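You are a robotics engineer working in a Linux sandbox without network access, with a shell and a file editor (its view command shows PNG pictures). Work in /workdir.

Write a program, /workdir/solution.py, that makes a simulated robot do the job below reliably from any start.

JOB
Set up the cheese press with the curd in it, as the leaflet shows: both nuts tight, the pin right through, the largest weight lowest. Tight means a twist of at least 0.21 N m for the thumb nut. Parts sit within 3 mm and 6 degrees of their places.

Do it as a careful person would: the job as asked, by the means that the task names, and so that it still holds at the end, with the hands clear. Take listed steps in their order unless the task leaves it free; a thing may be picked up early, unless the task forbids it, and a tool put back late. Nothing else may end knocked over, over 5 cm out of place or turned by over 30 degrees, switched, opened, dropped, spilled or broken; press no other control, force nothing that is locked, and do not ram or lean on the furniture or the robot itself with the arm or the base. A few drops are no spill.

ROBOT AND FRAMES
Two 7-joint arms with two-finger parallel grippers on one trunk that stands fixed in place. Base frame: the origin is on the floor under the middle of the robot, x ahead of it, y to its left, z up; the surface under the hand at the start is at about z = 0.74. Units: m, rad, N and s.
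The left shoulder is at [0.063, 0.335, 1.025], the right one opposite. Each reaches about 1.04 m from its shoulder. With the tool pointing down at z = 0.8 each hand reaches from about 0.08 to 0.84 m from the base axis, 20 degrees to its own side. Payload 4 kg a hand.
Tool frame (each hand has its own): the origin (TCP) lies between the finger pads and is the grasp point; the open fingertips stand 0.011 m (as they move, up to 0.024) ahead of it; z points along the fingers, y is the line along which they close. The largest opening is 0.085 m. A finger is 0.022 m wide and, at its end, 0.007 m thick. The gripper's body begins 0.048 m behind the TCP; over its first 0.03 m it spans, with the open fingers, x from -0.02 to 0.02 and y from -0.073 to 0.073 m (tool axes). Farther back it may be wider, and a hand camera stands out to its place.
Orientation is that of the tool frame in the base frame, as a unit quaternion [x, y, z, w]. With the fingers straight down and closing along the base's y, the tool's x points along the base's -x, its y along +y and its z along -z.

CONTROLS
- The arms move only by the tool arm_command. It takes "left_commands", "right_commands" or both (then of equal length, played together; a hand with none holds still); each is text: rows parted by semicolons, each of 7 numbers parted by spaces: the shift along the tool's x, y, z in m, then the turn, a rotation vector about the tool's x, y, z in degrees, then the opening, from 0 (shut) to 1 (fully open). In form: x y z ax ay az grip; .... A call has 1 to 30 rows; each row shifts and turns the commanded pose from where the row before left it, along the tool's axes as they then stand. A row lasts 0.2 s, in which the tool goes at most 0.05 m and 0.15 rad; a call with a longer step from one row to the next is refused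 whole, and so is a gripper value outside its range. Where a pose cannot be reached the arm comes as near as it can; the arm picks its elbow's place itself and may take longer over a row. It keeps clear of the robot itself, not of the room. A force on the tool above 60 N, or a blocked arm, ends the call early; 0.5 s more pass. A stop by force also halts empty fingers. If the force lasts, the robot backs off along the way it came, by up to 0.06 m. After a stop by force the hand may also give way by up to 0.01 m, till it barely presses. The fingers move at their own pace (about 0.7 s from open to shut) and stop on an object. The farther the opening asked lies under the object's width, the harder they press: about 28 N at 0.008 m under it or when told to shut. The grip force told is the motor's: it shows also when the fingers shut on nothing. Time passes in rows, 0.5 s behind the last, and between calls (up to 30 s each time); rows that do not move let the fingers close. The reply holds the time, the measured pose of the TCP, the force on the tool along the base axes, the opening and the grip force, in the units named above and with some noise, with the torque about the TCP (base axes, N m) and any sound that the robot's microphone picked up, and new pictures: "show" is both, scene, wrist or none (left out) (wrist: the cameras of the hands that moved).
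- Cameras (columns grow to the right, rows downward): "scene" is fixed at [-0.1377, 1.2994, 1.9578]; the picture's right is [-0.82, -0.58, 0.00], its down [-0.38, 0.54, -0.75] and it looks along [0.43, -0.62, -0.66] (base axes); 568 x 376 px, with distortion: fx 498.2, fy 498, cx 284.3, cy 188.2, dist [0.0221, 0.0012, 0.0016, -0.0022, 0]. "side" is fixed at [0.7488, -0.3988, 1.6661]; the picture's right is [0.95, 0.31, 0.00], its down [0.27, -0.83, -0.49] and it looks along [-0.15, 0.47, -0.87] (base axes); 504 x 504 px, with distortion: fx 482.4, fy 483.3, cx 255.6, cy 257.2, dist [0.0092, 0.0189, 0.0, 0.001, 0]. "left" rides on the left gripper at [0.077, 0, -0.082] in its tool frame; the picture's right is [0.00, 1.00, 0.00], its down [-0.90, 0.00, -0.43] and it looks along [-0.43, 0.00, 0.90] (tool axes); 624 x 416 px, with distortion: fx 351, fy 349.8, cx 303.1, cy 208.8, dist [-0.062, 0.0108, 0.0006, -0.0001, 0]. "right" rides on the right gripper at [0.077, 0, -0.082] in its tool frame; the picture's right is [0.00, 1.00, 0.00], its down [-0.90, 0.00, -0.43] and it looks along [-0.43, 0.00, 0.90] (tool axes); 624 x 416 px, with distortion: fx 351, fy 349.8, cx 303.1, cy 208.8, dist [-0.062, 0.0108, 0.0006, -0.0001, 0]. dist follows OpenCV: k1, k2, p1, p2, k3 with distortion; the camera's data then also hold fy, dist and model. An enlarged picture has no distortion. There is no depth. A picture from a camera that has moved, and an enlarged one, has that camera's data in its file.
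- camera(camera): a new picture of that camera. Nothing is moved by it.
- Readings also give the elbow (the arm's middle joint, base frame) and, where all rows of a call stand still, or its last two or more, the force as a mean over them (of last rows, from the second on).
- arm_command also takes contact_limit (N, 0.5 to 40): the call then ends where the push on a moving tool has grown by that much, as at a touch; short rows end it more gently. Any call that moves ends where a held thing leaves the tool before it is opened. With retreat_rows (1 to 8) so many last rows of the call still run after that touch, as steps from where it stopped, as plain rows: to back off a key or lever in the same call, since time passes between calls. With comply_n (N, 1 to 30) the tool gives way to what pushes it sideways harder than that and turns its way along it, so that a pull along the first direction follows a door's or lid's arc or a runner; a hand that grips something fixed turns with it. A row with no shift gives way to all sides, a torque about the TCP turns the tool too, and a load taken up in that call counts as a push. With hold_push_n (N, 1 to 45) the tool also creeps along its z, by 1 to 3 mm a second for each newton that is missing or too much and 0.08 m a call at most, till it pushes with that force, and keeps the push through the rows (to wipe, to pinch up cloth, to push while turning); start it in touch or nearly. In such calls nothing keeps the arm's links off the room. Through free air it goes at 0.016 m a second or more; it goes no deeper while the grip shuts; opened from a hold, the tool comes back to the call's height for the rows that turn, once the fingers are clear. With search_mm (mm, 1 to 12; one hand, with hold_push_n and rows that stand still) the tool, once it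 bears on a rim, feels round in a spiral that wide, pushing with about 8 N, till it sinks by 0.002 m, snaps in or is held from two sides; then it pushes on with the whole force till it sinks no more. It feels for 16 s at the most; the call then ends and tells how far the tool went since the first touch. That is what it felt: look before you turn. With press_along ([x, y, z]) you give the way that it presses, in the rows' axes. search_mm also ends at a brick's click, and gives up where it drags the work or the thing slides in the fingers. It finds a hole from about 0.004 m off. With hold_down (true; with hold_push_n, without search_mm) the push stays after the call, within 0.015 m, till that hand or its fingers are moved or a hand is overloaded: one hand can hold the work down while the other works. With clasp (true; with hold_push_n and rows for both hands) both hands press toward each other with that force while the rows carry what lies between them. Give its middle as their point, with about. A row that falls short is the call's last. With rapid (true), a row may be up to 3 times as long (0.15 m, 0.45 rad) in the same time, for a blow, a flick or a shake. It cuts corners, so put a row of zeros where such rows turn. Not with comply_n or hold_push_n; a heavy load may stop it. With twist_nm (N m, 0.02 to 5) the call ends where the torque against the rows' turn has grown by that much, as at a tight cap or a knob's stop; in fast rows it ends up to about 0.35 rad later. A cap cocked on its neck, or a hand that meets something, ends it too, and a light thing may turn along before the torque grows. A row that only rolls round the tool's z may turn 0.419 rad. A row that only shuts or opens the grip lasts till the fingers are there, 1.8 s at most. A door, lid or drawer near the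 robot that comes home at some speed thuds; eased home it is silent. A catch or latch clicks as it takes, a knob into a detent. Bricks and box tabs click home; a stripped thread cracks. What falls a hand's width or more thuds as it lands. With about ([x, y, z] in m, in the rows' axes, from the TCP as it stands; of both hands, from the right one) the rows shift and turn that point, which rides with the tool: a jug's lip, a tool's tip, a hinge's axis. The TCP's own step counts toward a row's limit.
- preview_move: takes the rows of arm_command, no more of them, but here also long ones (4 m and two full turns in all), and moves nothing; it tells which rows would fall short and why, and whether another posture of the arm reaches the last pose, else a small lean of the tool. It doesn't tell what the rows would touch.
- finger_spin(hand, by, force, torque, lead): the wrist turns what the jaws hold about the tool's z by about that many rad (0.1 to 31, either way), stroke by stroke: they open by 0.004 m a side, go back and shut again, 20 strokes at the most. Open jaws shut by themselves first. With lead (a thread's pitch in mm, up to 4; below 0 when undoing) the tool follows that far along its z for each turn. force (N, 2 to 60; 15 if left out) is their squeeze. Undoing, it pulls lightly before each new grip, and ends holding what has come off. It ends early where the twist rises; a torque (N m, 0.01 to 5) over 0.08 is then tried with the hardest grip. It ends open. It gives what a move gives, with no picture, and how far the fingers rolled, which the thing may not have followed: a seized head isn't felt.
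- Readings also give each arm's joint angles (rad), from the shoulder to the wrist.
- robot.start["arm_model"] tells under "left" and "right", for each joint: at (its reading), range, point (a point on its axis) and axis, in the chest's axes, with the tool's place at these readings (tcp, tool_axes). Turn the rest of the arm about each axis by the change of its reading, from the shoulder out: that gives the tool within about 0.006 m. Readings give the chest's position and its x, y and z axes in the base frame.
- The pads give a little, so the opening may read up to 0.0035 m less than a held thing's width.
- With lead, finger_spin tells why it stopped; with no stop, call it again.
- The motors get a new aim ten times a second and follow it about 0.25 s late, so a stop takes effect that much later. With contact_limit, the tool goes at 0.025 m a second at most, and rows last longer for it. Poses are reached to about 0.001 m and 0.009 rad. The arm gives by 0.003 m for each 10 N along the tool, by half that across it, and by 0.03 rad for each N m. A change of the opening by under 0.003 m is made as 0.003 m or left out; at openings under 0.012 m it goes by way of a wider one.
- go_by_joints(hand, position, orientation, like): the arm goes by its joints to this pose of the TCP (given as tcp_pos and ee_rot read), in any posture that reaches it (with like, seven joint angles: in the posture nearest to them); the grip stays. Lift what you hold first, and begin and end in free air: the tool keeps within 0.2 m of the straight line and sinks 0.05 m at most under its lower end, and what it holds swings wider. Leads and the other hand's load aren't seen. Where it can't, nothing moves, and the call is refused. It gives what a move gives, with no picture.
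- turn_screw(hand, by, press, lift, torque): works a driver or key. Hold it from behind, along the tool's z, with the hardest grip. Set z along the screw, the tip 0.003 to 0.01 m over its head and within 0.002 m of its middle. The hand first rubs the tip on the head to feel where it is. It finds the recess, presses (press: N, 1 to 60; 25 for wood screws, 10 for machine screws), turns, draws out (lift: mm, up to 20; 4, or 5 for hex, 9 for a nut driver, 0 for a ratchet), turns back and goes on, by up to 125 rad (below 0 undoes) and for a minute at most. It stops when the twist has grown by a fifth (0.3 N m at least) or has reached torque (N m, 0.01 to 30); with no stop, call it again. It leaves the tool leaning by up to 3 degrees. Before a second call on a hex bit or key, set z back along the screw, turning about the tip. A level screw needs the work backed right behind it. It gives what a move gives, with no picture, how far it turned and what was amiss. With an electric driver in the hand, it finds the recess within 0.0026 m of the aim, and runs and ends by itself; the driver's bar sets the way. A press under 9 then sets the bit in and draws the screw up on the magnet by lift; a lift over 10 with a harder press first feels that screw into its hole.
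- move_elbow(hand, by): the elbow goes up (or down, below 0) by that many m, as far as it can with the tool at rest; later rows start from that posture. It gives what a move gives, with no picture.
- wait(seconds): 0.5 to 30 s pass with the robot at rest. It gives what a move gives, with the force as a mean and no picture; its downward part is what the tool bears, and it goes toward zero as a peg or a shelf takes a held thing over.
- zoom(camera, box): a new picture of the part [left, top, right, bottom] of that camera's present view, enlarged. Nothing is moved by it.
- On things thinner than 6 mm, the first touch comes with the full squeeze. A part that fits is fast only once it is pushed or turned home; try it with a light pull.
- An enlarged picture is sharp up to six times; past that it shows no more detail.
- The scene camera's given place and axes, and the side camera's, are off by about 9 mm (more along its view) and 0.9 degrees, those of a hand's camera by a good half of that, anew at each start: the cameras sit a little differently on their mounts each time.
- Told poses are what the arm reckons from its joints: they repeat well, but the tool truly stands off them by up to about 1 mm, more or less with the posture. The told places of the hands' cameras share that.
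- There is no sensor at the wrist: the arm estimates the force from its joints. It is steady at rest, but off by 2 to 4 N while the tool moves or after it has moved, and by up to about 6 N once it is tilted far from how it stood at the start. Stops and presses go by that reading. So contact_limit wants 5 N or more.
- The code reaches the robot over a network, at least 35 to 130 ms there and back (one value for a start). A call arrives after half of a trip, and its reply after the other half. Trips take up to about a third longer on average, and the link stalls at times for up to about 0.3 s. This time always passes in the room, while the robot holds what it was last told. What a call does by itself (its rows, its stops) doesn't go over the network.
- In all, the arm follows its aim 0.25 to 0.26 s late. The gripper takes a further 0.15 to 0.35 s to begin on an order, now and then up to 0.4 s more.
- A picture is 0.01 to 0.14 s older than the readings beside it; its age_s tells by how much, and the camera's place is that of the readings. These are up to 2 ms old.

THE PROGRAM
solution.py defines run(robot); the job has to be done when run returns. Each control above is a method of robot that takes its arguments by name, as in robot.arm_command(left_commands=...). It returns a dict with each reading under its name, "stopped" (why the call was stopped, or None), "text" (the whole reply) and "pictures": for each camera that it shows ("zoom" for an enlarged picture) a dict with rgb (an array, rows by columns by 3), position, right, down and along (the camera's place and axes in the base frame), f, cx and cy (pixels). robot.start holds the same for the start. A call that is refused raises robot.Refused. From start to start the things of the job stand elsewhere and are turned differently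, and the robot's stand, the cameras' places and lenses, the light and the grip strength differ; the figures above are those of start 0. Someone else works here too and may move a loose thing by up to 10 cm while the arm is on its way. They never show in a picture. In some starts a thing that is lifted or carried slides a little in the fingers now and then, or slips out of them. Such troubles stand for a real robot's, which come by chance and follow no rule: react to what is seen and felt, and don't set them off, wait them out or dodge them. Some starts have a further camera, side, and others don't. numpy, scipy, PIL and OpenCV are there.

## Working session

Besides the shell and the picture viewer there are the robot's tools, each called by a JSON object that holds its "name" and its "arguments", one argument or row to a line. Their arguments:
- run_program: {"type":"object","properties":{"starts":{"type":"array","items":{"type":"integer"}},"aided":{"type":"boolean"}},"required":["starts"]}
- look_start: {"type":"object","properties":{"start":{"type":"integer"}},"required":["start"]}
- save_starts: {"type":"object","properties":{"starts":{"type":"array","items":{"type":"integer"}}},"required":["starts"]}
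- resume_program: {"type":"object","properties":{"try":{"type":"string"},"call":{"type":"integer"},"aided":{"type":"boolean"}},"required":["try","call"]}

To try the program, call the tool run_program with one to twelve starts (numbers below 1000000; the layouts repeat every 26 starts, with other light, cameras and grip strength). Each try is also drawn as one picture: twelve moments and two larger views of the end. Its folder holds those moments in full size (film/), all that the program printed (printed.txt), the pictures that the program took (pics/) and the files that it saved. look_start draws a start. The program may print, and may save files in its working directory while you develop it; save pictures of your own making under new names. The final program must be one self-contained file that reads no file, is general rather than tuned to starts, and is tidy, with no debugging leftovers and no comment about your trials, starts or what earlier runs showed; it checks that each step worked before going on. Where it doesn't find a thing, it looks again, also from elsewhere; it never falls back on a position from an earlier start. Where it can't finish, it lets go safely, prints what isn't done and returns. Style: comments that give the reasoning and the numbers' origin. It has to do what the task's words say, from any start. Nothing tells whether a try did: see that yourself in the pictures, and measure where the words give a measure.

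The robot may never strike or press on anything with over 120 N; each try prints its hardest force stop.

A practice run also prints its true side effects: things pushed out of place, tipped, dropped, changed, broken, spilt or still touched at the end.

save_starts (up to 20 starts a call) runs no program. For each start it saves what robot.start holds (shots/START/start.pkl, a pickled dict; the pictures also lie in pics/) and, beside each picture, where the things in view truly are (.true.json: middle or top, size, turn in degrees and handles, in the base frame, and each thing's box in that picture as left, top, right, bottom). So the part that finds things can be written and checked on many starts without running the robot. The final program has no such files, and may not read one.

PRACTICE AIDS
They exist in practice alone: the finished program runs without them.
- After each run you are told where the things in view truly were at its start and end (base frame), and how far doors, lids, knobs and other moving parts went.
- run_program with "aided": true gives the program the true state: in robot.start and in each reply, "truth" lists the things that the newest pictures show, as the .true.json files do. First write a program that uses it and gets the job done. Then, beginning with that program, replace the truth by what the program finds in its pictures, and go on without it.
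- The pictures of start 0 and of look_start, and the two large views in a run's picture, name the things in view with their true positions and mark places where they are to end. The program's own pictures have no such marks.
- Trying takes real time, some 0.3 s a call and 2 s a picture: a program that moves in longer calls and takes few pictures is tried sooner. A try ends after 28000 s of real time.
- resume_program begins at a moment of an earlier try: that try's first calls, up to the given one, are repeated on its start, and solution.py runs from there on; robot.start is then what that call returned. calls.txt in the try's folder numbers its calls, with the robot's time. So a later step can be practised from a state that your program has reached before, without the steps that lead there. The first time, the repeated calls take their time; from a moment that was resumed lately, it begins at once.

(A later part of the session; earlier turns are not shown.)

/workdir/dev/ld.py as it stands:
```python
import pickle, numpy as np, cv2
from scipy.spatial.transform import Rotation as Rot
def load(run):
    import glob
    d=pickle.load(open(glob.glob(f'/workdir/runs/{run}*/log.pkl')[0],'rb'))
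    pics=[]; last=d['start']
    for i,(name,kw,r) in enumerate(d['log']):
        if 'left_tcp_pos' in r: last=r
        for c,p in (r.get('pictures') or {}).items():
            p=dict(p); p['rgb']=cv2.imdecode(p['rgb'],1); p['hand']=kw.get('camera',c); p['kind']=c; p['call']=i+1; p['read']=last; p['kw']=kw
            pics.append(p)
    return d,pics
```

```bash
cd /workdir; cat src/70_job.py
```

```text
# ---------------------------------------------------------------- the job

def keep_turn(name, pose, like):
    """The pose among those that look the same which is turned most like another."""
    if name not in ROUND:
        return pose
    change = pose[:3, :3].T @ like[:3, :3]
    return pose @ level(0, math.atan2(change[1, 0] - change[0, 1], change[0, 0] + change[1, 1]))


def stops(bench, name, turn, room=30 * MM):
    """Free places on the table, in the middle of the arms' reach, where a part can be set down turned like so."""
    shape, others = SHAPES[name], bench.others(name)
    rest = resting(name, turn)
    rest = shifted(rest, -apply(rest, shape.middle) * [1, 1, 0])
    middle = np.array([0.5, bench.poses["base"][1, 3]])
    places = sorted(itertools.product(np.arange(0.4, 0.66, 0.02), np.arange(-0.4, 0.52, 0.02)),
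                    key=lambda place: np.linalg.norm(place - middle))
    for yaw in [0] if name in ROUND and upright(rest) else np.arange(12) * 30 * DEG:
        for place in places:
            pose = level([*place, 0], yaw) @ rest
            if (bench.table.find_simplex(apply(pose, shape.wires[::5])[:, :2]) >= 0).all() \
                    and clearance(shape, pose, others, room) >= room:
                yield pose
                break


def plan(bench, name):
    """The grip for a part's next move, and whether that move ends on its seat."""
    start, goals = bench.poses[name], alike(name, bench.seat(name))
    grip = functools.partial(best_grip, bench.hands, name, [TABLE_TOP, *bench.others(name)])
    direct = best = grip(start, goals, True)
    limit = direct.cost - 5  # setting it down on the way has to be worth the trouble

    def by_way_of(turn, room, onward):
        nonlocal best, limit
        for stop in stops(bench, name, turn, room) if limit > 0 else ():
            second = onward(stop)
            first = second.hand and grip(start, alike(name, stop), False, limit - second.cost)
            if first and first.hand:
                best, limit = first, first.cost + second.cost

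    def to_seat(stop):
        return grip(stop, goals, True, limit)

    def to_its_feet(stop):
        heading = 0 if name in ROUND else yaw_of(stop)
        return grip(stop, alike(name, level(stop[:3, 3] * [1, 1, 0], heading) @ usual_rest(name)), False, limit)

    for room in (30 * MM, 60 * MM, 90 * MM):  # a leaning hand needs more room
        if room == 30 * MM or not best.hand:
            by_way_of(usual_rest(name)[:3, :3], room, to_seat)
    # One move turns a part by little more than a right angle, and only where there is room. So one that
    # is upside down or hemmed in is first laid on its side in the open.
    seatable = best.hand or any(to_seat(stop).hand for stop in stops(bench, name, usual_rest(name)[:3, :3]))
    for room in (60 * MM, 30 * MM):
        if seatable and not best.hand and name in TUMBLES:
            sides = [turn for turn in TUMBLES[name] if abs(turn[2, 2]) < 0.5]
            by_way_of(max(sides, key=lambda turn: turn[2] @ start[2, :3]), room, to_its_feet)
    if not best.hand:
        raise Trouble(f"neither hand can get at the {name}")
    return best, best is direct


def in_hand(hand, name, view, others):
    """Measure how a part lies between the pads; it can slide along them and swing about the closing line."""
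    shape, held = hand.load
    tool = hand.pose
    pivot = apply(inverse(held), Z * (fingertip(hand.width) - 5 * MM))
    x, y, z = tool[:3, :3].T
    rocking = [x * DEG] if name in ("dish", "curd", "plunger") else []  # on the others it would not show
    slight = Freedom([x * MM, y * MM, z * MM], [y * DEG, *rocking], pivot)
    wide = Freedom([x * 8 * MM, z * 8 * MM], [y * 14 * DEG], pivot)
    fit = refine([(view, shape)], tool @ held, slight, others, (6, 4, 3, 2, 1.5, 1.2))
    slid = refine([(view, shape)], locate([(view, shape)], tool @ held, wide, others).pose, slight, others)
    fit = slid if slid.support > fit.support + 0.08 else fit
    trace("held", name, fit, tool @ held, view, others, tool)
    if fit.support < 0.4:
        raise Trouble(f"the {name} is not seen between the fingers")
    hand.load = (shape, inverse(tool) @ fit.pose)


def pick(bench, name, grip):
    hand, hold, shape = grip.hand, grip.hold, SHAPES[name]
    views = []

    def tool():
        return keep_turn(name, bench.poses[name], grip.take) @ inverse(grip.held)

    def look(shift):
        views.append(hand.look(apply(bench.poses[name], shape.wires[::5]), shift))
        # One picture does for a thing that stands on the table, since its height is known.
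        bench.measure(name, views[-1:] if upright(bench.poses[name]) else views, shift)

    bench.use(hand, hold)
    points = apply(bench.poses[name], shape.wires[::3])
    bench.travel(hand, bench.vantage(hand, tool(), points[points[:, 2] > points[:, 2].mean()]))
    look(10 * MM)
    above = 22 * MM
    while bench.room(hand, shifted(tool(), above * Z), 12 * MM) < 12 * MM and above < 80 * MM:
        above += 4 * MM
    bench.travel(hand, shifted(tool(), above * Z))
    look(4 * MM)
    if hand.move(shifted(tool(), (above - 6 * MM) * Z), tool(), step=4 * MM, contact_limit=7):
        raise Trouble(f"the fingers met something beside the {name}")
    hand.settle(tool(), 0.8 * MM)
    trace("at", name, hand, tool())
    hand.origin = keep_turn(name, bench.poses[name], grip.take)
    held = inverse(hand.pose) @ hand.origin
    held[1, 3] = grip.held[1, 3]  # the pads centre it
    if name == "curd":
        # 7 mm of squash take about 3 N: enough to carry it and well under the 7 N that dent it.
        hand.grip(hold.width - 7 * MM)
        hand.note(hand.robot.wait(seconds=1.5))
        shape = curd_shape(hand.width / MM + 1.3)
    else:
        hand.grip(hold.width - 12 * MM)
    trace("shut", name, hand, tool())
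    if not hand.holding() or name != "curd" and not -3.5 * MM < hand.width - hold.width < 2.5 * MM:
        raise Trouble(f"the fingers did not close on the {name}")
    hand.load = (shape, held)
    del bench.poses[name]
    in_its_hole = name == "pin" and gap(hand.origin, bench.seat(name)) < PARTS[name].depth
    out = -PARTS[name].depth * bench.seat(name)[:3, 2] if in_its_hole else 25 * MM * Z
    if hand.move(shifted(hand.pose, out), step=8 * MM):
        raise Trouble(f"the {name} did not come free: {hand.reply['stopped']}")


def let_go(bench, name, hand):
    bench.poses[name] = hand.pose @ hand.load[1]
    hand.load = None
    hand.grip(hand.hold.opening)


def slide_in(hand, goal, way, sway=0 * X):
    """Go on to a pose with care, slowest at first and at last; tell how far short of it a touch came.

    Swaying over the first millimetres finds an opening that has no chamfer.
    """
    length = (goal[:3, 3] - hand.pose[:3, 3]) @ way
    gone, poses = 0.0, []
    while gone < length:
        swaying = sway.any() and gone < 8 * MM
        gone = min(gone + (0.5 if swaying else 2 if gone < 9 * MM or gone > length - 7 * MM else 5) * MM, length)
        poses.append(shifted(goal, (gone - length) * way + swaying * math.cos(len(poses) * math.pi / 2) * sway))
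    hand.play(poses + [goal], contact_limit=7)
    return (goal[:3, 3] - hand.pose[:3, 3]) @ way


def set_down(bench, name, hand, pose):
    """Stand a part on the table. If it is not seen in the hand, the touch alone finds the table."""
    bench.travel(hand, shifted(pose, 25 * MM * Z) @ inverse(hand.load[1]))
    with contextlib.suppress(Trouble):
        in_hand(hand, name, hand.look(apply(hand.pose @ hand.load[1], hand.load[0].wires[::5]), 8 * MM), bench.others())
    hand.move(shifted(pose, 14 * MM * Z) @ inverse(hand.load[1]), step=6 * MM, contact_limit=7)
    slide_in(hand, shifted(pose, -MM * Z) @ inverse(hand.load[1]), -Z)
    let_go(bench, name, hand)
    bench.poses[name] = pose


def arm_gap(bench, view, extra=()):
    """How far the arm stands before its seat, from a close picture of the fork, in which it can slide and swing."""
    seat = bench.seat("arm")
    free = Freedom([seat[:3, 0] * 7 * MM, seat[:3, 1] * MM], [Z * 4 * DEG])
    fit = locate([(view, SHAPES["arm"])], seat, free, [*bench.others("arm"), *extra])
    trace("measure", "arm", fit, seat, view, [*bench.others("arm"), *extra])
    trace("text", "arm", "gap %.1f" % ((fit.pose - seat)[:3, 3] @ seat[:3, 0] / MM))
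    return (fit.pose - seat)[:3, 3] @ seat[:3, 0] if fit.support > 0.45 else math.inf


def feed(bench, hand, tool):
    """Push the pin through the fork's holes and the arm's eye; tell whether it went. tool gives its pose at a depth.

    The loose press gives way at 3 N, too little to be felt, so the fork is looked at every 7 mm.
    """
    start = bench.seat("pin")
    for _ in range(8):
        back = (tool(0) - hand.pose)[:3, 3] @ start[:3, 2]
        if back < 14 * MM:  # the shaft is in the last hole
            return True
        hand.move(tool(back - 7 * MM), step=2 * MM, contact_limit=7)
        view = hand.look(apply(bench.poses["rail"], PARTS["pin"].marks), 15 * MM)
        pose = bench.refit("rail", [view], 8 * MM, 3 * DEG, hand.carried())
        trace("text", "pin", "back %.1f" % (back / MM), "gave", None if pose is None else np.round((pose @ PARTS["pin"].seat - start)[:3, 3] / MM, 1), hand.force)
        if pose is not None:
            bench.put("rail", pose)
        if pose is None or gap(bench.seat("pin"), start) > 7 * MM:
            break
    return False


def put_in(bench, name, grip, nudge):
    """Bring a held part onto its seat, aiming a nudge beside it, and let go; where it sticks, keep hold."""
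    hand, part = grip.hand, PARTS[name]

    def seat():
        return keep_turn(name, bench.seat(name), grip.put)

    def way():
        return seat()[:3, :3] @ part.way

    def tool(back):
        return shifted(seat(), -back * way()) @ inverse(hand.load[1])

    def look(*points):
        view = hand.look(np.vstack([apply(hand.pose @ hand.load[1], hand.load[0].wires[::5]), *points]), 8 * MM)
        in_hand(hand, name, view, bench.others())
        return view

    marks = apply(bench.poses[part.on], part.marks)
    bench.travel(hand, bench.vantage(hand, tool(0), marks))
    view = look(marks)
    bench.measure(part.on, [view], 6 * MM, 3 * DEG, hand.carried())
    if name == "pin" and arm_gap(bench, view, hand.carried()) > 2 * MM:  # the tip would miss the eye's chamfer at 3 mm
        bench.press.remove("arm")
        raise Trouble("the arm has moved in its fork")
    # The arm has 0.4 mm to the fork's back wall, so it goes in 3 mm before it and is drawn back later.
    x, y = seat()[:3, :2].T * MM
    ahead, sway, slack = (3 * x, 1.3 * y, 8 * MM) if name == "arm" else (0 * x, 0 * y, 2.3 * MM)
    aside = ahead + nudge[0] * x + nudge[1] * y
    bench.travel(hand, shifted(tool(part.depth + 12 * MM), aside))
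    look()
    over = shifted(tool(part.depth + 4 * MM), aside)
    hand.move(over, step=4 * MM)
    hand.settle(over, points=apply(hand.load[1] @ inverse(part.seat), part.marks))
    trace("over", name, hand, over)
    short = math.inf
    if name != "pin" or feed(bench, hand, lambda back: shifted(tool(back), aside)):
        goal = shifted(tool(part.early or -1 * MM), aside)
        short = slide_in(hand, goal, way(), sway)
        trace("in", name, hand, goal, short)
        with contextlib.suppress(Trouble):  # it may have slid in the pads instead of going in
            look()
    trace("true", name, hand, tool(0))
    if max(short, (tool(part.early)[:3, 3] - hand.pose[:3, 3]) @ way()) - MM > slack:
        print(f"the {name} stuck short of its seat")
        hand.move(shifted(over, -8 * MM * way()), step=8 * MM)
        return False
    let_go(bench, name, hand)
    bench.poses[name] = shifted(seat(), ahead)
    return True


def inspect(bench, name, hand):
    """Make sure that a part stands on its seat, by one picture of both from over the opened fingers."""
    part, shape = PARTS[name], SHAPES[name]
    hand.move(shifted(hand.pose, 45 * MM * Z), step=0.015)
    marks = apply(bench.poses[part.on], part.marks)
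    view = hand.look(np.vstack([apply(bench.poses[name], shape.wires[::5]), marks]), 8 * MM)
    host, pose = bench.refit(part.on, [view], 3 * MM, 2 * DEG), bench.refit(name, [view], 5 * MM, 2 * DEG)
    if pose is None:
        raise Trouble(f"the {name} is not seen on its seat")
    off = pose[:3, 3] - (bench.seat(name) if host is None else host @ part.seat)[:3, 3]
    trace("text", name, "off seat", np.round(off @ bench.poses["base"][:3, :3] / MM, 1))
    if np.linalg.norm(off) > 3.2 * MM:
        raise Trouble(f"the {name} stands {np.linalg.norm(off) / MM:.0f} mm off its seat")


def draw_back(bench):
    """Take the arm where it has settled on the plunger and slide it to the fork's back wall, in line with the holes."""
    grip = best_grip(bench.hands, "arm", [TABLE_TOP, *bench.others("arm")], bench.seat("arm"), [bench.seat("arm")], True)
    hand = grip.hand
    if not hand:
        raise Trouble("neither hand can get at the arm")

    def tool(ahead, above=0.0):
        return bench.seat("arm") @ frame((ahead, 0, above)) @ inverse(grip.held)

    bench.use(hand, grip.hold)
    for _ in range(4):
        marks = apply(bench.poses["rail"], PARTS["arm"].marks)
        bench.travel(hand, bench.vantage(hand, tool(0), marks))
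        view = hand.look(marks, 15 * MM)
        bench.measure("rail", [view], 6 * MM, 3 * DEG)
        ahead = arm_gap(bench, view)
        if ahead < MM:
            return
        if ahead == math.inf:
            break
        bench.travel(hand, tool(ahead, 22 * MM))
        if hand.move(tool(ahead, 12 * MM), tool(ahead), step=8 * MM, contact_limit=7):
            raise Trouble("the fingers met something beside the arm")
        hand.grip(0)
        goal = hand.pose @ inverse(tool(ahead)) @ tool(-0.4 * MM, 0.5 * MM)
        hand.move(goal, step=MM)
        hand.settle(goal)
        hand.grip(hand.hold.opening)
    raise Trouble("the arm does not lie at the back of its fork")


def seated(bench, name, pose):
    """Whether a part is at its seat, a nut at least on its stud or the arm in its fork."""
    error = inverse(keep_turn(name, bench.seat(name), pose)) @ pose
    sag, rise = 6 * MM * ("weight" in name), THREAD * ("nut" in name)  # the curd gives under the weights
    wide = 7 * MM if name == "arm" or "nut" in name else 2.5 * MM
    return (np.linalg.norm(error[:2, 3]) < wide and -sag - 2.5 * MM < error[2, 3] < rise + 2.5 * MM
            and np.linalg.norm(turn_of(error)) < 5 * DEG)


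def advance(bench, name):
    """Do the next move of a part: to a better place on the table, or onto its seat, where it joins the press."""
    hand = None
    if name == "pin" and not bench.close_up(name, bench.poses[name]):  # too thin to be made out from high up
        raise Trouble("the pin is not where it was")
    if not seated(bench, name, bench.poses[name]):
        grip, direct = plan(bench, name)
        trace("plan", name, grip, direct)
        hand = grip.hand
        pick(bench, name, grip)
        if not direct:
            return set_down(bench, name, hand, grip.put)
        if not any(put_in(bench, name, grip, nudge) for nudge in ((0, 0), (0, 0), (1, 1), (-1, -1))):
            raise Trouble(f"the {name} does not go in")
    if "nut" in name:  # one that was found on its stud may be a millimetre lower than it looks
        hand = screw_down(bench, name, THREAD if hand else (bench.poses[name] - bench.seat(name))[2, 3] - MM)
    if name == "arm":
        draw_back(bench)
    elif hand:
        inspect(bench, name, hand)
    bench.poses[name] = bench.seat(name)
    bench.press.append(name)


def free_hands(bench, name):
    """Leave both hands empty and clear of the work."""
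    for hand in bench.hands:
        if hand.load and hand.holding():
            # It goes back where it came from, unless that was on top of something.
            back = hand.origin
            if apply(back, SHAPES[name].wires)[:, 2].min() > TABLE + 8 * MM:
                back = min(stops(bench, name, back[:3, :3]), default=back,
                           key=lambda stop: np.linalg.norm(turn_of(keep_turn(name, stop, back) @ inverse(back))))
            with contextlib.suppress(Trouble):
                set_down(bench, name, hand, keep_turn(name, back, hand.origin))
        if hand.load:
            let_go(bench, name, hand)
        if hand.hold and bench.room(hand, hand.pose, 15 * MM) < 15 * MM:
            hand.grip(max(hand.hold.opening, hand.opening))
            hand.move(shifted(hand.pose, 45 * MM * Z), step=0.015)


def review(bench):
    """See whether the press has moved and whether the part put in last is still on its seat."""
    base, last = bench.poses["base"], bench.press[-1]
    views = bench.around(apply(base, 0.03 * Z), 0.34, 0.2)
    pose = bench.refit("base", views, 15 * MM, 6 * DEG)
    if pose is None:
        fit = best_of(bench.find("base", views, [[usual_rest("base")]], base[:3, 3], 0.15))
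        pose = fit.pose if fit.support > 0.4 else base
    bench.put("base", pose)
    if last != "base" and bench.match(last, views, bench.poses[last], 5 * MM).support < 0.3:
        bench.press.remove(last)
        bench.places[last] = bench.poses.pop(last)[:3, 3]


def assemble(bench):
    """Put the parts in by the leaflet's order, taking up each anew after whatever goes wrong."""
    moves = collections.Counter()
    while name := next((name for name in PARTS if name not in bench.press), None):
        moves[name] += 1
        if moves[name] > 8:
            raise Trouble(f"the {name} could not be put in")
        trace("step", name, bench)
        try:
            for hand in bench.hands:
                bench.untwist(hand)
            if name not in bench.poses:
                bench.seek(name, bench.places.get(name))
            advance(bench, name)
            if "nut" in name and name in bench.press:  # the base may have turned a little with it
                review(bench)
        except (Trouble, bench.robot.Refused) as trouble:
            print(f"{trouble}; looking again")
            free_hands(bench, name)
            if name in bench.poses and name not in bench.press:
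                bench.places[name] = apply(bench.poses.pop(name), SHAPES[name].middle)
            with contextlib.suppress(Trouble):
                review(bench)


def begin(bench):
    for hand in bench.hands:
        calibrated = hand.calibrate()
        hand.move(shifted(hand.pose, 0.05 * Z))
        with contextlib.suppress(bench.robot.Refused):
            hand.unwind(hand.home)
        if not (calibrated or hand.calibrate()):  # now against another background
            raise Trouble(f"the {hand.side} camera does not show its fingers")
    bench.survey()
    # The nuts are alike, so each goes to the nearer stud.
    nuts = [name for name in PARTS if "nut" in name and name in bench.poses]
    poses = min(itertools.permutations(bench.poses[name] for name in nuts),
                key=lambda poses: sum(gap(bench.seat(name), pose) ** 2 for name, pose in zip(nuts, poses)))
    bench.poses.update(zip(nuts, poses))
```

```bash
cd /workdir; (echo "MODE='jam'"; cat dev/x_pin2.py) > dev/x_exp.py; dev/b; head -3 dev/x_exp.py; cat dev/x_job.py; cat dev/rs.py
```

```text
2045 solution.py
MODE='jam'
def experiment(bench, name):
    global advance, arm_gap, feed
def snapshot(bench, robot, name):
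    import pickle, copy
    keys = ('mount', 'told_mount', 'opening', 'lens', 'picture_size', 'shoulder', 'roll_sign', 'home', 'heading_sign', 'hold', 'origin')
    S = _T.setdefault('snaps', {}); key = name
    while key in S: key += '+'
    S[key] = dict(call=robot.offset + len(robot.log), bench={k: copy.deepcopy(v) for k, v in vars(bench).items() if k not in ('hands', 'robot', 'offsets')},
        hands=[{**{k: getattr(h, k) for k in keys if k != 'hold'}, 'side': h.side, 'load': None} for h in bench.hands])
    pickle.dump(S, open('snaps.pkl', 'wb'))

def restore(robot):
    import pickle
    name, s = pickle.load(open('/workdir/dev/resume.pkl', 'rb'))
    bench = Bench.__new__(Bench); vars(bench).update(s['bench']); bench.hands = []; bench.robot = robot
    bench.offsets = itertools.cycle([0 * X, 0.06 * (X + Y)]); vars(bench).setdefault('places', {})
    for d in s['hands']:
        h = Hand.__new__(Hand); h.origin = None; vars(h).update(d); h.robot = robot; h.hold = None; h.note(robot.start); bench.hands.append(h)
    robot.offset = s['call']
    return bench, name

def run(robot):
    robot = _T['robot'] = Log(robot)
    try:
        if robot.start.get('pictures') and robot.start['time'] < 0.05:
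            bench = Bench(robot); begin(bench); name = None
        else:
            bench, name = restore(robot)
        if experiment(bench, name): return
        assemble(bench)
        for hand in bench.hands: bench.park(hand)
        print('DONE')
    except Trouble as e:
        print('GAVE UP', e)
    finally:
        robot.save()
import sys,pickle,glob
run=glob.glob(f'/workdir/runs/{sys.argv[1]}*')[0]
S=pickle.load(open(run+'/snaps.pkl','rb'))
if len(sys.argv)<3: print({k:v['call'] for k,v in S.items()})
else:
    pickle.dump((sys.argv[2],S[sys.argv[2]]),open('/workdir/dev/resume.pkl','wb')); print('resume',run.split('/')[-1],'call',S[sys.argv[2]]['call'])
```

{"name": "resume_program", "arguments": {
  "try": "043_start20",
  "call": 645
}}

```text
start 20: the program ran to its end; ended at 1743 s after 155 calls; force stops 0; side effects: none; picture: runs/046_start20/film.png
truly, at the start (base frame, m): cheese press base middle [0.738, 0.076, 0.812], turned -85.0 degrees; whey dish middle [0.517, 0.484, 0.749], turned -53.0 degrees; cheese mould middle [0.654, 0.524, 0.769], turned -15.0 degrees; round of curd middle [0.752, 0.342, 0.766], turned -89.0 degrees; wooden follower middle [0.648, 0.364, 0.754], turned -176.0 degrees; head rail middle [0.5, 0.024, 0.772], turned 77.0 degrees; press plunger middle [0.658, -0.212, 0.771], turned 153.0 degrees; press arm middle [0.605, 0.05, 0.769], turned -92.0 degrees; pivot pin middle [0.733, -0.247, 0.747], turned -129.0 degrees; large iron weight middle [0.662, -0.325, 0.746], turned 170.0 degrees; middle iron weight middle [0.61, -0.147, 0.746], turned 99.0 degrees; small iron weight middle [0.569, -0.251, 0.746], turned -81.0 degrees; thumb nut middle [0.568, 0.325, 0.747], turned 7.0 degrees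; thumb nut middle [0.527, -0.156, 0.747], turned -42.0 degrees; pin holder middle [0.764, -0.19, 0.753], turned -72.0 degrees
truly, at the end (base frame, m): cheese press base middle [0.72, 0.071, 0.812], turned -91.0 degrees; whey dish middle [0.72, 0.09, 0.764], turned -113.0 degrees; cheese mould middle [0.719, 0.09, 0.788], turned -63.0 degrees; wooden follower middle [0.718, 0.09, 0.82], turned 154.0 degrees; head rail middle [0.721, 0.117, 0.887], turned -91.0 degrees; press plunger middle [0.721, 0.09, 0.865], turned 167.0 degrees; press arm middle [0.724, 0.07, 0.924], turned -90.0 degrees; pivot pin middle [0.719, 0.207, 0.908], turned -91.0 degrees; large iron weight middle [0.662, -0.325, 0.746], turned 170.0 degrees; middle iron weight middle [0.61, -0.147, 0.746], turned 99.0 degrees; small iron weight middle [0.569, -0.251, 0.746], turned -81.0 degrees; thumb nut middle [0.722, 0.155, 0.876], turned -31.0 degrees; thumb nut middle [0.719, 0.027, 0.876], turned -57.0 degrees
[629] the pin stuck short of its seat
[647] the pin stuck short of its seat
[648] no; looking again
[691] the arm has moved in its fork; looking again
[766] DONE
```

```bash
cd /workdir; grep -n "text" runs/046_start20/trace.txt | tail -40; (echo "MODE='drop'"; cat dev/x_pin2.py) > dev/x_exp.py; dev/b
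```

```text
6:#623 text pin: back 45.6 gave [ 0.3 -0.1  0. ] [ 0.9 -0.3 -1.5]
8:#625 text pin: back 39.5 gave [ 0.3 -0.   0. ] [-2.4 -0.2 -0.1]
10:#627 text pin: back 32.5 gave [5.2 1.5 0. ] [-2.5  0.3  0.8]
12:#629 text pin: back 31.6 gave [12.   2.7  0. ] [-2.1 -1.8  0.7]
20:#641 text pin: back 45.5 gave [0. 0. 0.] [-0.2 -0.9 -1. ]
22:#643 text pin: back 38.8 gave [-0.2 -0.1  0. ] [-1.  -1.4  0. ]
24:#645 text pin: back 31.8 gave [5.4 1.1 0. ] [-2.   0.2  1.7]
26:#647 text pin: back 31.6 gave [12.9  2.3  0. ] [-3.5  1.  -1.5]
65:#691 text arm: gap 3.1
72:#708 text arm: gap 3.5
77:#717 text arm: gap -0.4
111:#747 text arm: gap -0.2
115:#752 text pin: back 46.4 gave [ 0.1 -0.   0. ] [ 1.5 -0.8 -0.1]
117:#754 text pin: back 38.9 gave [0.1 0.1 0. ] [-0.9 -0.2  0.1]
119:#756 text pin: back 31.6 gave [-0.2  0.2  0. ] [-1.1 -0.6 -0.2]
121:#758 text pin: back 24.6 gave [-0.   0.2  0. ] [-1.2 -1.4 -0.9]
123:#760 text pin: back 17.6 gave [0.2 0.4 0. ] [-1.2 -1.5  0.7]
129:#765 text pin: off seat [ 0.3 -0.2 -0.9]
2045 solution.py
```

{"name": "resume_program", "arguments": {
  "try": "043_start20",
  "call": 645
}}

```text
start 20: the program ran to its end; ended at 2896 s after 443 calls; force stops 1, the hardest at 96 N; side effects: none; picture: runs/047_start20/film.png
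truly, at the start (base frame, m): cheese press base middle [0.738, 0.076, 0.812], turned -85.0 degrees; whey dish middle [0.517, 0.484, 0.749], turned -53.0 degrees; cheese mould middle [0.654, 0.524, 0.769], turned -15.0 degrees; round of curd middle [0.752, 0.342, 0.766], turned -89.0 degrees; wooden follower middle [0.648, 0.364, 0.754], turned -176.0 degrees; head rail middle [0.5, 0.024, 0.772], turned 77.0 degrees; press plunger middle [0.658, -0.212, 0.771], turned 153.0 degrees; press arm middle [0.605, 0.05, 0.769], turned -92.0 degrees; pivot pin middle [0.733, -0.247, 0.747], turned -129.0 degrees; large iron weight middle [0.662, -0.325, 0.746], turned 170.0 degrees; middle iron weight middle [0.61, -0.147, 0.746], turned 99.0 degrees; small iron weight middle [0.569, -0.251, 0.746], turned -81.0 degrees; thumb nut middle [0.568, 0.325, 0.747], turned 7.0 degrees; thumb nut middle [0.527, -0.156, 0.747], turned -42.0 degrees; pin holder middle [0.764, -0.19, 0.753], turned -72.0 degrees
truly, at the end (base frame, m): cheese press base middle [0.717, 0.089, 0.812], turned -94.0 degrees; whey dish middle [0.717, 0.109, 0.764], turned -116.0 degrees; cheese mould middle [0.717, 0.108, 0.788], turned -66.0 degrees; wooden follower middle [0.716, 0.108, 0.82], turned 151.0 degrees; head rail middle [0.72, 0.136, 0.887], turned -94.0 degrees; press plunger middle [0.718, 0.108, 0.865], turned 163.0 degrees; press arm middle [0.717, 0.088, 0.924], turned -94.0 degrees; pivot pin middle [0.699, 0.227, 0.905], turned -93.0 degrees; large iron weight middle [0.662, -0.325, 0.746], turned 170.0 degrees; middle iron weight middle [0.61, -0.147, 0.746], turned 99.0 degrees; small iron weight middle [0.569, -0.251, 0.746], turned -81.0 degrees; thumb nut middle [0.723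, 0.173, 0.876], turned -34.0 degrees; thumb nut middle [0.713, 0.045, 0.876], turned -60.0 degrees; curd saucer middle [0.752, 0.342, 0.747], turned -89.0 degrees; leaflet middle [0.958, 0.194, 0.873], turned -89.0 degrees
[622] the left hand lost what it held; looking again
[680] the pin is nowhere to be seen; looking again
[742] the pin is nowhere to be seen; looking again
[814] the pin is nowhere to be seen; looking again
[838] the pin is not where it was; looking again
[904] the pin is nowhere to be seen; looking again
[982] the pin is nowhere to be seen; looking again
[1048] the pin is nowhere to be seen; looking again
[1054] GAVE UP the pin could not be put in
```

```bash
cd /workdir; cat runs/047_start20/trace.txt | cut -c1-220 | head -150; grep -n -i "stop\|force" runs/047_start20/calls.txt | head
```

```text
#614 held pin: 0.84 295 [-0.2 0.4 -0.5] [0.0 0.2 0.0] z 231.7 tilt 90.2
#614 measure rail: 0.74 317 [0.2 -0.1 0.0] [0.0 0.0 0.1] z 115.0 tilt 0.0
#616 held pin: 0.83 293 [-0.0 -0.0 -0.0] [-0.0 -0.2 -0.0] z 167.7 tilt 90.0
#619 over pin: t 1461 off [0.0 -0.4 0.1] [-0.3 0.2 0.2] F [-1.9 1.3 -0.1] w 14.9 sq 27 
the left hand lost what it held; looking again
#631 measure base: 0.77 1567 [0.8 0.7 0.0] [0.0 0.0 -0.5] z 0.0 tilt 0.0
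#637 survey pin: 0.58 845 [660.9 201.7 903.7] yaw 3 tilt 82
#643 survey pin: 0.34 122 [694.6 202.1 758.4] yaw 4 tilt 97
#643 survey pin: 0.29 243 [715.4 203.4 770.5] yaw 4 tilt 74
#643 survey pin: 0.44 72 [678.8 205.1 748.2] yaw 67 tilt 90
#643 survey pin: 0.43 72 [678.9 209.8 751.2] yaw -0 tilt 92
#643 survey pin: 0.44 836 [661.2 202.3 901.5] yaw 2 tilt 80
#643 survey pin: 0.42 111 [694.9 198.3 759.8] yaw 3 tilt 102
#643 survey pin: 0.37 222 [716.1 194.8 769.3] yaw 4 tilt 73
#643 survey pin: 0.44 72 [678.0 210.9 747.8] yaw 64 tilt 90
#643 survey pin: 0.47 72 [678.9 211.2 744.6] yaw 167 tilt 89
#643 measure pin: 0.36 836 [0.2 0.8 -2.0] [-0.1 -1.2 0.9] z 161.5 tilt 80.3
#643 measure pin: 0.36 836 [0.2 0.8 -2.0] [-0.1 -1.2 0.9] z 161.5 tilt 80.3
#643 measure pin: 0.36 836 [0.2 0.8 -2.0] [-0.1 -1.2 0.9] z 161.5 tilt 80.3
#643 survey pin: 0.39 835 [662.8 201.8 904.1] yaw 2 tilt 82
#643 survey pin: 0.35 864 [658.6 201.7 903.4] yaw 2 tilt 82
#643 survey pin: 0.30 722 [677.5 208.4 908.1] yaw -178 tilt 91
#643 survey pin: 0.29 1035 [628.8 226.3 738.8] yaw 90 tilt 85
#649 survey pin: 0.08 732 [642.6 214.6 745.5] yaw 58 tilt 101
#649 survey pin: 0.07 966 [642.2 224.4 771.1] yaw 28 tilt 78
#649 survey pin: 0.05 1002 [628.3 223.4 746.6] yaw -122 tilt 84
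#649 survey pin: 0.05 995 [627.4 237.5 740.1] yaw -51 tilt 103
#649 survey pin: 0.21 1030 [628.9 214.5 737.3] yaw -86 tilt 130
#649 survey pin: 0.33 369 [644.1 208.3 734.7] yaw 73 tilt 154
#649 survey pin: 0.25 764 [642.5 226.6 744.1] yaw 121 tilt 91
#649 survey pin: 0.08 617 [637.5 212.8 743.9] yaw -137 tilt 42
#649 survey pin: 0.13 1019 [628.9 233.7 740.8] yaw 78 tilt 76
#649 measure pin: 0.25 369 [16.2 -32.3 -14.0] [-21.7 -99.4 141.2] z -5.3 tilt 154.2
#649 measure pin: 0.25 369 [16.2 -32.3 -14.0] [-21.7 -99.4 141.2] z -5.3 tilt 154.2
#649 measure pin: 0.25 369 [16.2 -32.3 -14.0] [-21.7 -99.4 141.2] z -5.3 tilt 154.2
#649 survey pin: 0.22 1031 [630.0 295.7 770.2] yaw -90 tilt 96
#649 survey pin: 0.16 913 [675.3 234.7 772.6] yaw 168 tilt 92
#649 survey pin: 0.15 1015 [642.0 262.0 778.0] yaw -175 tilt 93
#666 survey pin: 0.60 397 [661.9 201.4 903.1] yaw 3 tilt 79
#673 survey pin: 0.26 157 [712.6 198.8 758.3] yaw -1 tilt 81
#673 survey pin: 0.23 661 [686.5 205.1 788.1] yaw 3 tilt 86
#673 survey pin: 0.42 72 [678.8 197.2 751.2] yaw -173 tilt 82
#673 survey pin: 0.42 73 [677.4 213.8 746.7] yaw -5 tilt 94
#673 survey pin: 0.45 830 [661.1 200.9 901.0] yaw 3 tilt 79
#673 survey pin: 0.33 174 [718.2 198.8 760.7] yaw -5 tilt 75
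#673 survey pin: 0.25 638 [687.3 205.2 788.9] yaw 3 tilt 77
#673 survey pin: 0.48 72 [679.1 187.8 751.7] yaw -173 tilt 86
#673 survey pin: 0.47 73 [676.8 208.0 739.1] yaw 178 tilt 87
#673 measure pin: 0.37 830 [-0.9 -0.4 -2.2] [-0.1 0.2 0.4] z 161.0 tilt 79.5
#673 measure pin: 0.37 830 [-0.9 -0.4 -2.2] [-0.1 0.2 0.4] z 161.0 tilt 79.5
#673 measure pin: 0.37 830 [-0.9 -0.4 -2.2] [-0.1 0.2 0.4] z 161.0 tilt 79.5
#673 survey pin: 0.60 397 [661.8 201.6 903.2] yaw 1 tilt 79
#673 survey pin: 0.41 313 [659.4 200.7 908.8] yaw 3 tilt 87
#673 survey pin: 0.31 158 [676.1 213.5 747.6] yaw 5 tilt 93
#679 survey pin: 0.21 616 [610.9 300.9 763.3] yaw -176 tilt 79
#679 survey pin: 0.20 505 [606.8 319.2 742.2] yaw 180 tilt 79
#679 survey pin: 0.29 368 [625.4 319.0 759.5] yaw -166 tilt 90
#679 survey pin: 0.33 165 [621.0 333.4 744.7] yaw -50 tilt 90
#679 survey pin: 0.32 28 [680.1 210.5 749.8] yaw 5 tilt 98
#679 survey pin: 0.19 653 [612.2 295.2 770.1] yaw -176 tilt 79
#679 survey pin: 0.22 584 [609.3 308.0 755.7] yaw 180 tilt 79
#679 survey pin: 0.27 413 [623.7 321.4 750.9] yaw -164 tilt 90
#679 survey pin: 0.45 232 [610.0 359.6 713.2] yaw -146 tilt 50
#679 measure pin: 0.37 232 [-60.0 140.0 -27.5] [-8.3 46.4 48.0] z -26.8 tilt 50.2
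#679 measure pin: 0.37 232 [-60.0 140.0 -27.5] [-8.3 46.4 48.0] z -26.8 tilt 50.2
#679 measure pin: 0.37 232 [-60.0 140.0 -27.5] [-8.3 46.4 48.0] z -26.8 tilt 50.2
#679 survey pin: 0.29 228 [675.9 211.5 750.4] yaw 4 tilt 100
#679 survey pin: 0.25 300 [704.1 224.4 744.9] yaw 2 tilt 71
#680 joints : left [-0.1 0.7 -0.7 1.6 1.0 0.8 -1.1] [-0.4 -0.0 -0.7 -0.1 1.0 0.4 -0.8] 80.9
#680 survey pin: 0.24 303 [706.0 224.2 744.7] yaw 2 tilt 77
#680 survey pin: 0.23 240 [676.6 207.2 904.9] yaw -177 tilt 94
the pin is nowhere to be seen; looking again
#688 measure base: 0.75 1668 [8.0 -10.2 0.0] [0.0 0.0 -0.6] z 0.0 tilt 0.0
#694 survey pin: 0.49 824 [670.6 190.6 903.0] yaw 3 tilt 80
#700 survey pin: 0.36 244 [666.2 157.7 750.4] yaw -178 tilt 85
#700 survey pin: 0.44 48 [733.9 188.3 749.3] yaw -0 tilt 75
#700 survey pin: 0.36 243 [666.2 157.8 750.6] yaw 177 tilt 86
#700 survey pin: 0.36 243 [666.3 158.0 751.7] yaw 178 tilt 87
#700 survey pin: 0.41 832 [670.4 190.3 900.4] yaw 3 tilt 79
#700 survey pin: 0.37 238 [666.2 153.1 732.0] yaw -178 tilt 86
#700 survey pin: 0.43 48 [733.2 185.1 739.4] yaw -0 tilt 76
#700 survey pin: 0.37 238 [666.2 152.8 731.9] yaw 177 tilt 86
#700 survey pin: 0.37 238 [666.2 152.8 731.9] yaw 179 tilt 86
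#700 measure pin: 0.36 243 [-24.2 -33.4 -153.4] [-8.5 -0.5 176.5] z 10.6 tilt 85.6
#700 measure pin: 0.36 243 [-24.2 -33.4 -153.4] [-8.5 -0.5 176.5] z 10.6 tilt 85.6
#700 measure pin: 0.36 243 [-24.2 -33.4 -153.4] [-8.5 -0.5 176.5] z 10.6 tilt 85.6
#700 survey pin: 0.46 72 [687.5 195.9 751.8] yaw -178 tilt 82
#706 survey pin: 0.11 185 [722.5 152.4 760.1] yaw 101 tilt 91
#706 survey pin: 0.16 119 [744.8 169.7 768.0] yaw 7 tilt 62
#706 survey pin: 0.21 140 [742.6 169.7 772.1] yaw 10 tilt 62
#706 survey pin: 0.24 105 [732.0 158.6 753.5] yaw -73 tilt 115
#706 survey pin: 0.16 230 [691.1 210.8 751.0] yaw -166 tilt 84
#706 survey pin: 0.11 227 [716.4 143.6 760.4] yaw 98 tilt 133
#706 survey pin: 0.17 121 [744.7 168.9 768.3] yaw 7 tilt 62
#706 survey pin: 0.21 140 [742.6 169.5 772.1] yaw 10 tilt 62
#706 survey pin: 0.21 155 [729.4 159.5 757.5] yaw -73 tilt 115
#706 measure pin: 0.24 105 [51.3 -28.5 -3.9] [-21.1 -28.9 -70.6] z 13.5 tilt 115.2
#706 measure pin: 0.24 105 [51.3 -28.5 -3.9] [-21.1 -28.9 -70.6] z 13.5 tilt 115.2
#706 measure pin: 0.24 105 [51.3 -28.5 -3.9] [-21.1 -28.9 -70.6] z 13.5 tilt 115.2
#706 survey pin: 0.46 73 [687.4 195.8 750.0] yaw -179 tilt 82
#706 survey pin: 0.28 895 [661.0 189.9 902.8] yaw 3 tilt 87
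#706 survey pin: 0.28 388 [666.1 211.2 743.5] yaw -178 tilt 65
#706 survey pin: 0.27 734 [688.3 185.7 910.5] yaw 4 tilt 84
#706 survey pin: 0.26 723 [687.9 185.7 909.5] yaw 4 tilt 88
#706 survey pin: 0.21 34 [727.1 175.6 750.8] yaw -176 tilt 101
#723 survey pin: 0.45 285 [668.3 191.4 909.5] yaw 2 tilt 90
#730 survey pin: 0.48 72 [689.2 186.4 751.4] yaw 179 tilt 89
#730 survey pin: 0.48 72 [689.2 186.4 751.6] yaw 167 tilt 89
#730 survey pin: 0.48 72 [689.2 186.3 751.0] yaw -157 tilt 88
#730 survey pin: 0.40 72 [689.1 182.9 749.3] yaw -170 tilt 87
#730 survey pin: 0.46 845 [671.0 190.6 902.2] yaw 2 tilt 77
#730 survey pin: 0.41 73 [688.0 184.8 739.5] yaw -77 tilt 90
#730 survey pin: 0.21 225 [689.5 180.5 754.1] yaw -40 tilt 91
#730 survey pin: 0.39 138 [689.2 185.8 752.7] yaw 5 tilt 91
#730 survey pin: 0.12 102 [693.1 175.1 754.0] yaw 178 tilt 83
#730 measure pin: 0.38 845 [2.4 -0.4 -5.0] [0.1 -12.9 3.0] z 162.2 tilt 76.8
#730 measure pin: 0.38 845 [2.4 -0.4 -5.0] [0.1 -12.9 3.0] z 162.2 tilt 76.8
#730 measure pin: 0.38 845 [2.4 -0.4 -5.0] [0.1 -12.9 3.0] z 162.2 tilt 76.8
#730 survey pin: 0.41 341 [650.5 186.4 910.9] yaw -177 tilt 90
#730 survey pin: 0.34 277 [707.6 181.5 751.6] yaw -93 tilt 104
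#733 joints : left [-0.2 0.8 -0.7 1.8 1.4 0.6 -1.5] [-0.5 0.1 -0.7 -0.0 1.4 0.4 -1.2] 1.0
#736 survey pin: 0.18 119 [671.6 165.0 750.0] yaw -2 tilt 103
#736 survey pin: 0.21 601 [738.7 239.9 736.9] yaw -2 tilt 56
#736 survey pin: 0.27 69 [685.1 168.9 753.1] yaw 3 tilt 69
#736 survey pin: 0.18 464 [738.4 207.7 773.4] yaw 1 tilt 106
#736 survey pin: 0.19 170 [703.4 190.1 753.8] yaw 89 tilt 79
#736 survey pin: 0.15 320 [687.6 164.7 755.5] yaw -0 tilt 115
#736 survey pin: 0.23 600 [738.5 239.9 735.3] yaw -1 tilt 65
#736 survey pin: 0.27 67 [685.4 168.8 752.6] yaw 3 tilt 69
#736 survey pin: 0.19 435 [738.8 207.7 772.0] yaw 1 tilt 106
#736 measure pin: 0.27 69 [-13.7 -21.9 7.5] [26.9 -27.1 -81.2] z 13.1 tilt 69.2
#736 measure pin: 0.27 69 [-13.7 -21.9 7.5] [26.9 -27.1 -81.2] z 13.1 tilt 69.2
#736 measure pin: 0.27 69 [-13.7 -21.9 7.5] [26.9 -27.1 -81.2] z 13.1 tilt 69.2
#736 survey pin: 0.33 384 [671.7 186.5 901.1] yaw -1 tilt 84
#736 survey pin: 0.27 461 [698.8 203.8 748.8] yaw -86 tilt 90
#736 survey pin: 0.22 217 [668.7 175.1 750.7] yaw -1 tilt 73
#739 joints : left [-0.1 0.7 -0.7 1.9 1.4 0.6 -1.6] [-0.5 0.1 -0.7 -0.0 1.4 0.3 -1.2] 0.8
#742 survey pin: 0.26 789 [711.4 245.1 760.9] yaw -6 tilt 92
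#742 survey pin: 0.26 781 [711.6 245.0 761.0] yaw -20 tilt 90
#742 survey pin: 0.27 494 [729.9 216.8 777.3] yaw -5 tilt 79
#742 survey pin: 0.20 947 [687.9 246.8 761.4] yaw 176 tilt 95
#742 survey pin: 0.09 737 [682.1 173.3 762.8] yaw 178 tilt 97
#742 survey pin: 0.26 789 [711.4 245.1 760.9] yaw -6 tilt 92
#742 survey pin: 0.26 789 [711.4 245.1 760.9] yaw -6 tilt 92
#742 survey pin: 0.33 399 [726.2 215.0 795.5] yaw -5 tilt 79
#742 survey pin: 0.20 949 [688.1 246.8 762.4] yaw 176 tilt 96
#742 measure pin: 0.27 494 [61.4 40.5 25.6] [0.9 5.6 -6.8] z 37.3 tilt 79.0
#742 measure pin: 0.27 494 [61.4 40.5 25.6] [0.9 5.6 -6.8] z 37.3 tilt 79.0
#742 measure pin: 0.27 494 [61.4 40.5 25.6] [0.9 5.6 -6.8] z 37.3 tilt 79.0
#742 survey pin: 0.19 425 [689.8 185.1 901.1] yaw 4 tilt 85
```

View /workdir/runs/047_start20/film.png

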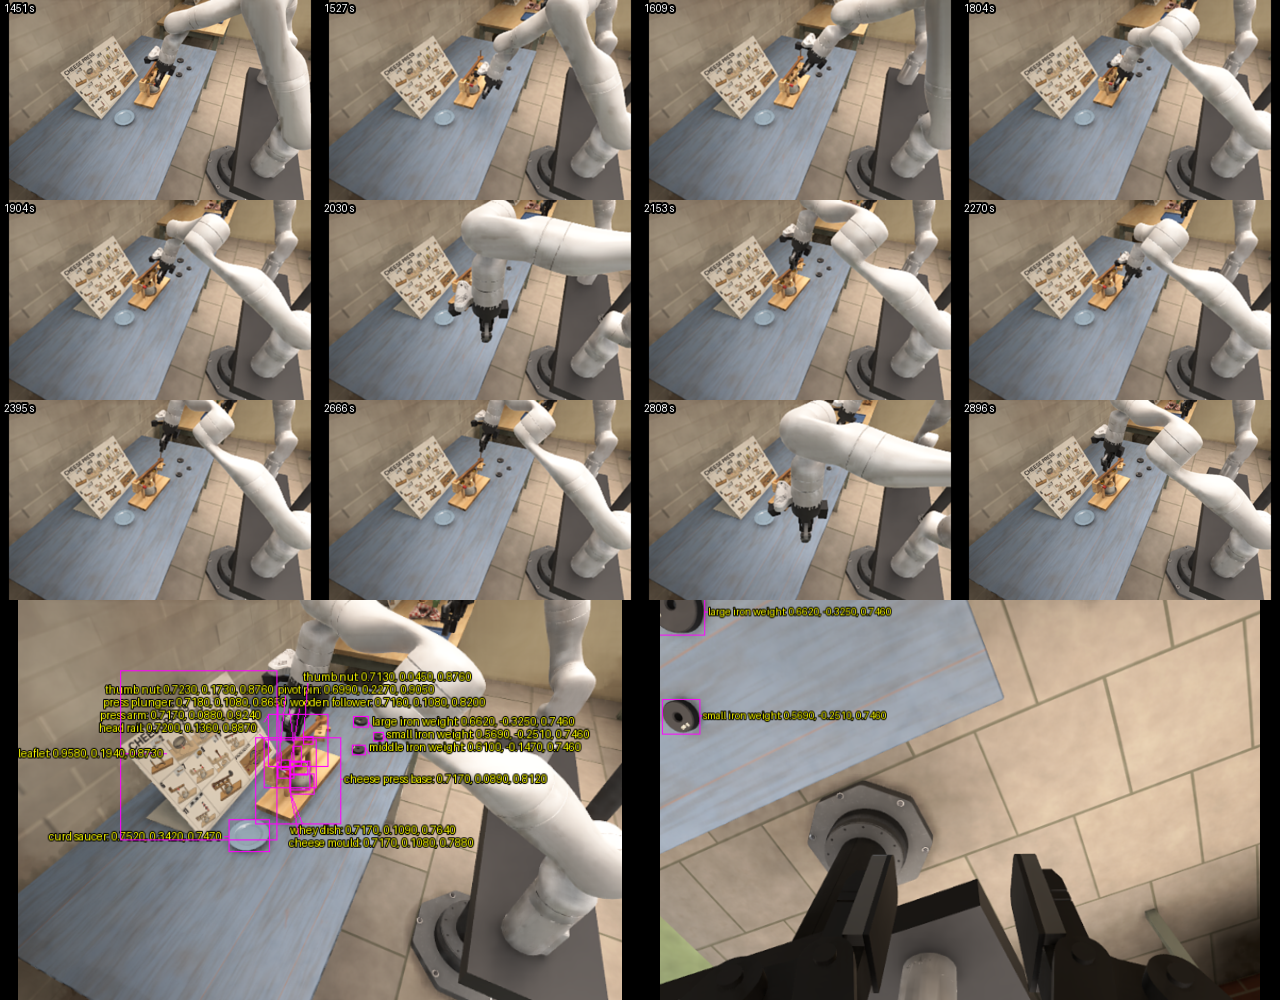

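```bash
cd /workdir; cat dev/lg.py | head -30; python dev/lg.py 047 672 684 | cut -c1-260; sed -n 1,5p runs/047_start20/calls.txt; grep -n "^ *6[7-8][0-9]\b" runs/047_start20/calls.txt | cut -c1-200
```

```text
import sys; sys.path.insert(0,'/workdir/dev')
from ld import *
import glob
run=glob.glob(f'/workdir/runs/{sys.argv[1]}*')[0]
d,p=load(sys.argv[1]); n=len(open(run+'/calls.txt').read().strip().split('\n')); off=n-len(d['log'])
a,b=int(sys.argv[2]),int(sys.argv[3])
for i,(name,kw,r) in enumerate(d['log']):
    c=i+1+off
    if not a<=c<=b: continue
    if 'time' not in r or name in('zoom','camera'): print(c,name,r.get('refused','')); continue
    s='right' if 'right_commands' in kw or kw.get('hand')=='right' else 'left'
    if name=='wait' and len(sys.argv)>4: s=sys.argv[4]
    rows=kw.get(s+'_commands','').split(';'); o={k:v for k,v in kw.items() if 'commands' not in k}
    q=Rot.from_quat(r[s+'_ee_rot']).as_matrix()
    print(c,name,s[0],len(rows),'g%.1f'%(float(rows[-1].split()[-1])*85) if rows[0] else '',o or '',f"t{r['time']:.1f}",np.round(np.array(r[s+'_tcp_pos'])*1000,1),'yaw %.1f'%np.degrees(np.arctan2(q[1,0],q[0,0])),'F',r[s+'_ft_force'],'T',r[s+'_wrist_torque'],'w%.1f'%(r[s+'_gripper_width']*1000),r[s+'_grasp_force'],r['stopped'] or '',{k:v for k,v in r.items() if k not in('text','pictures','stopped','time') and not k.startswith(('left','right','chest'))} or '')
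672 arm_command l 8 g27.0  t1507.4 [ 622.6  144.1 1013.4] yaw -0.0 F [0.1, -1.0, -3.2] T [0.15, 0.28, 0.07] w26.8 0.2  
673 zoom 
674 arm_command l 5 g27.0  t1509.1 [ 589.   201.9 1005. ] yaw -0.3 F [0.0, 0.5, -2.0] T [0.17, -0.01, -0.02] w26.8 0.0  
675 zoom 
676 arm_command l 5 g27.0  t1510.7 [ 623.3  258.1 1013.6] yaw 0.2 F [-0.9, -1.8, -2.9] T [0.34, -0.03, 0.07] w26.8 0.0  
677 zoom 
678 arm_command l 10 g27.0  t1527.5 [579.8 178.9 848.4] yaw 0.1 F [-0.7, -1.5, -0.6] T [0.28, -0.06, -0.11] w26.8 0.0  
679 zoom 
680 arm_command l 5 g27.0  t1529.1 [556.  236.  842.2] yaw -0.2 F [0.8, 0.6, -2.3] T [0.08, 0.09, -0.17] w26.8 0.0  
681 zoom 
682 arm_command l 5 g27.0  t1530.9 [581.2 292.  847.9] yaw 0.1 F [0.0, -0.7, -1.4] T [0.15, 0.11, -0.06] w26.8 0.0  
683 zoom 
684 arm_command l 13 g27.0  t1548.7 [ 532.   459.4 1095.3] yaw 0.1 F [0.4, -0.5, 0.2] T [0.23, 0.23, -0.08] w26.8 0.1  
1 0.1 s zoom
2 0.1 s zoom
3 1.6 s arm_command
4 9.7 s go_by_joints
5 9.7 s zoom
670:670 1489.6 s arm_command
671:671 1489.7 s zoom
672:672 1507.4 s arm_command
673:673 1507.5 s zoom
674:674 1509.1 s arm_command
675:675 1509.1 s zoom
676:676 1510.7 s arm_command
677:677 1510.8 s zoom
678:678 1527.5 s arm_command
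679:679 1527.5 s zoom
680:680 1529.1 s arm_command
681:681 1529.2 s zoom
682:682 1530.9 s arm_command
683:683 1530.9 s zoom
684:684 1548.7 s arm_command
685:685 1548.7 s camera
686:686 1550.9 s arm_command
687:687 1551.0 s camera
688:688 1553.9 s arm_command
689:689 1554.0 s camera
```

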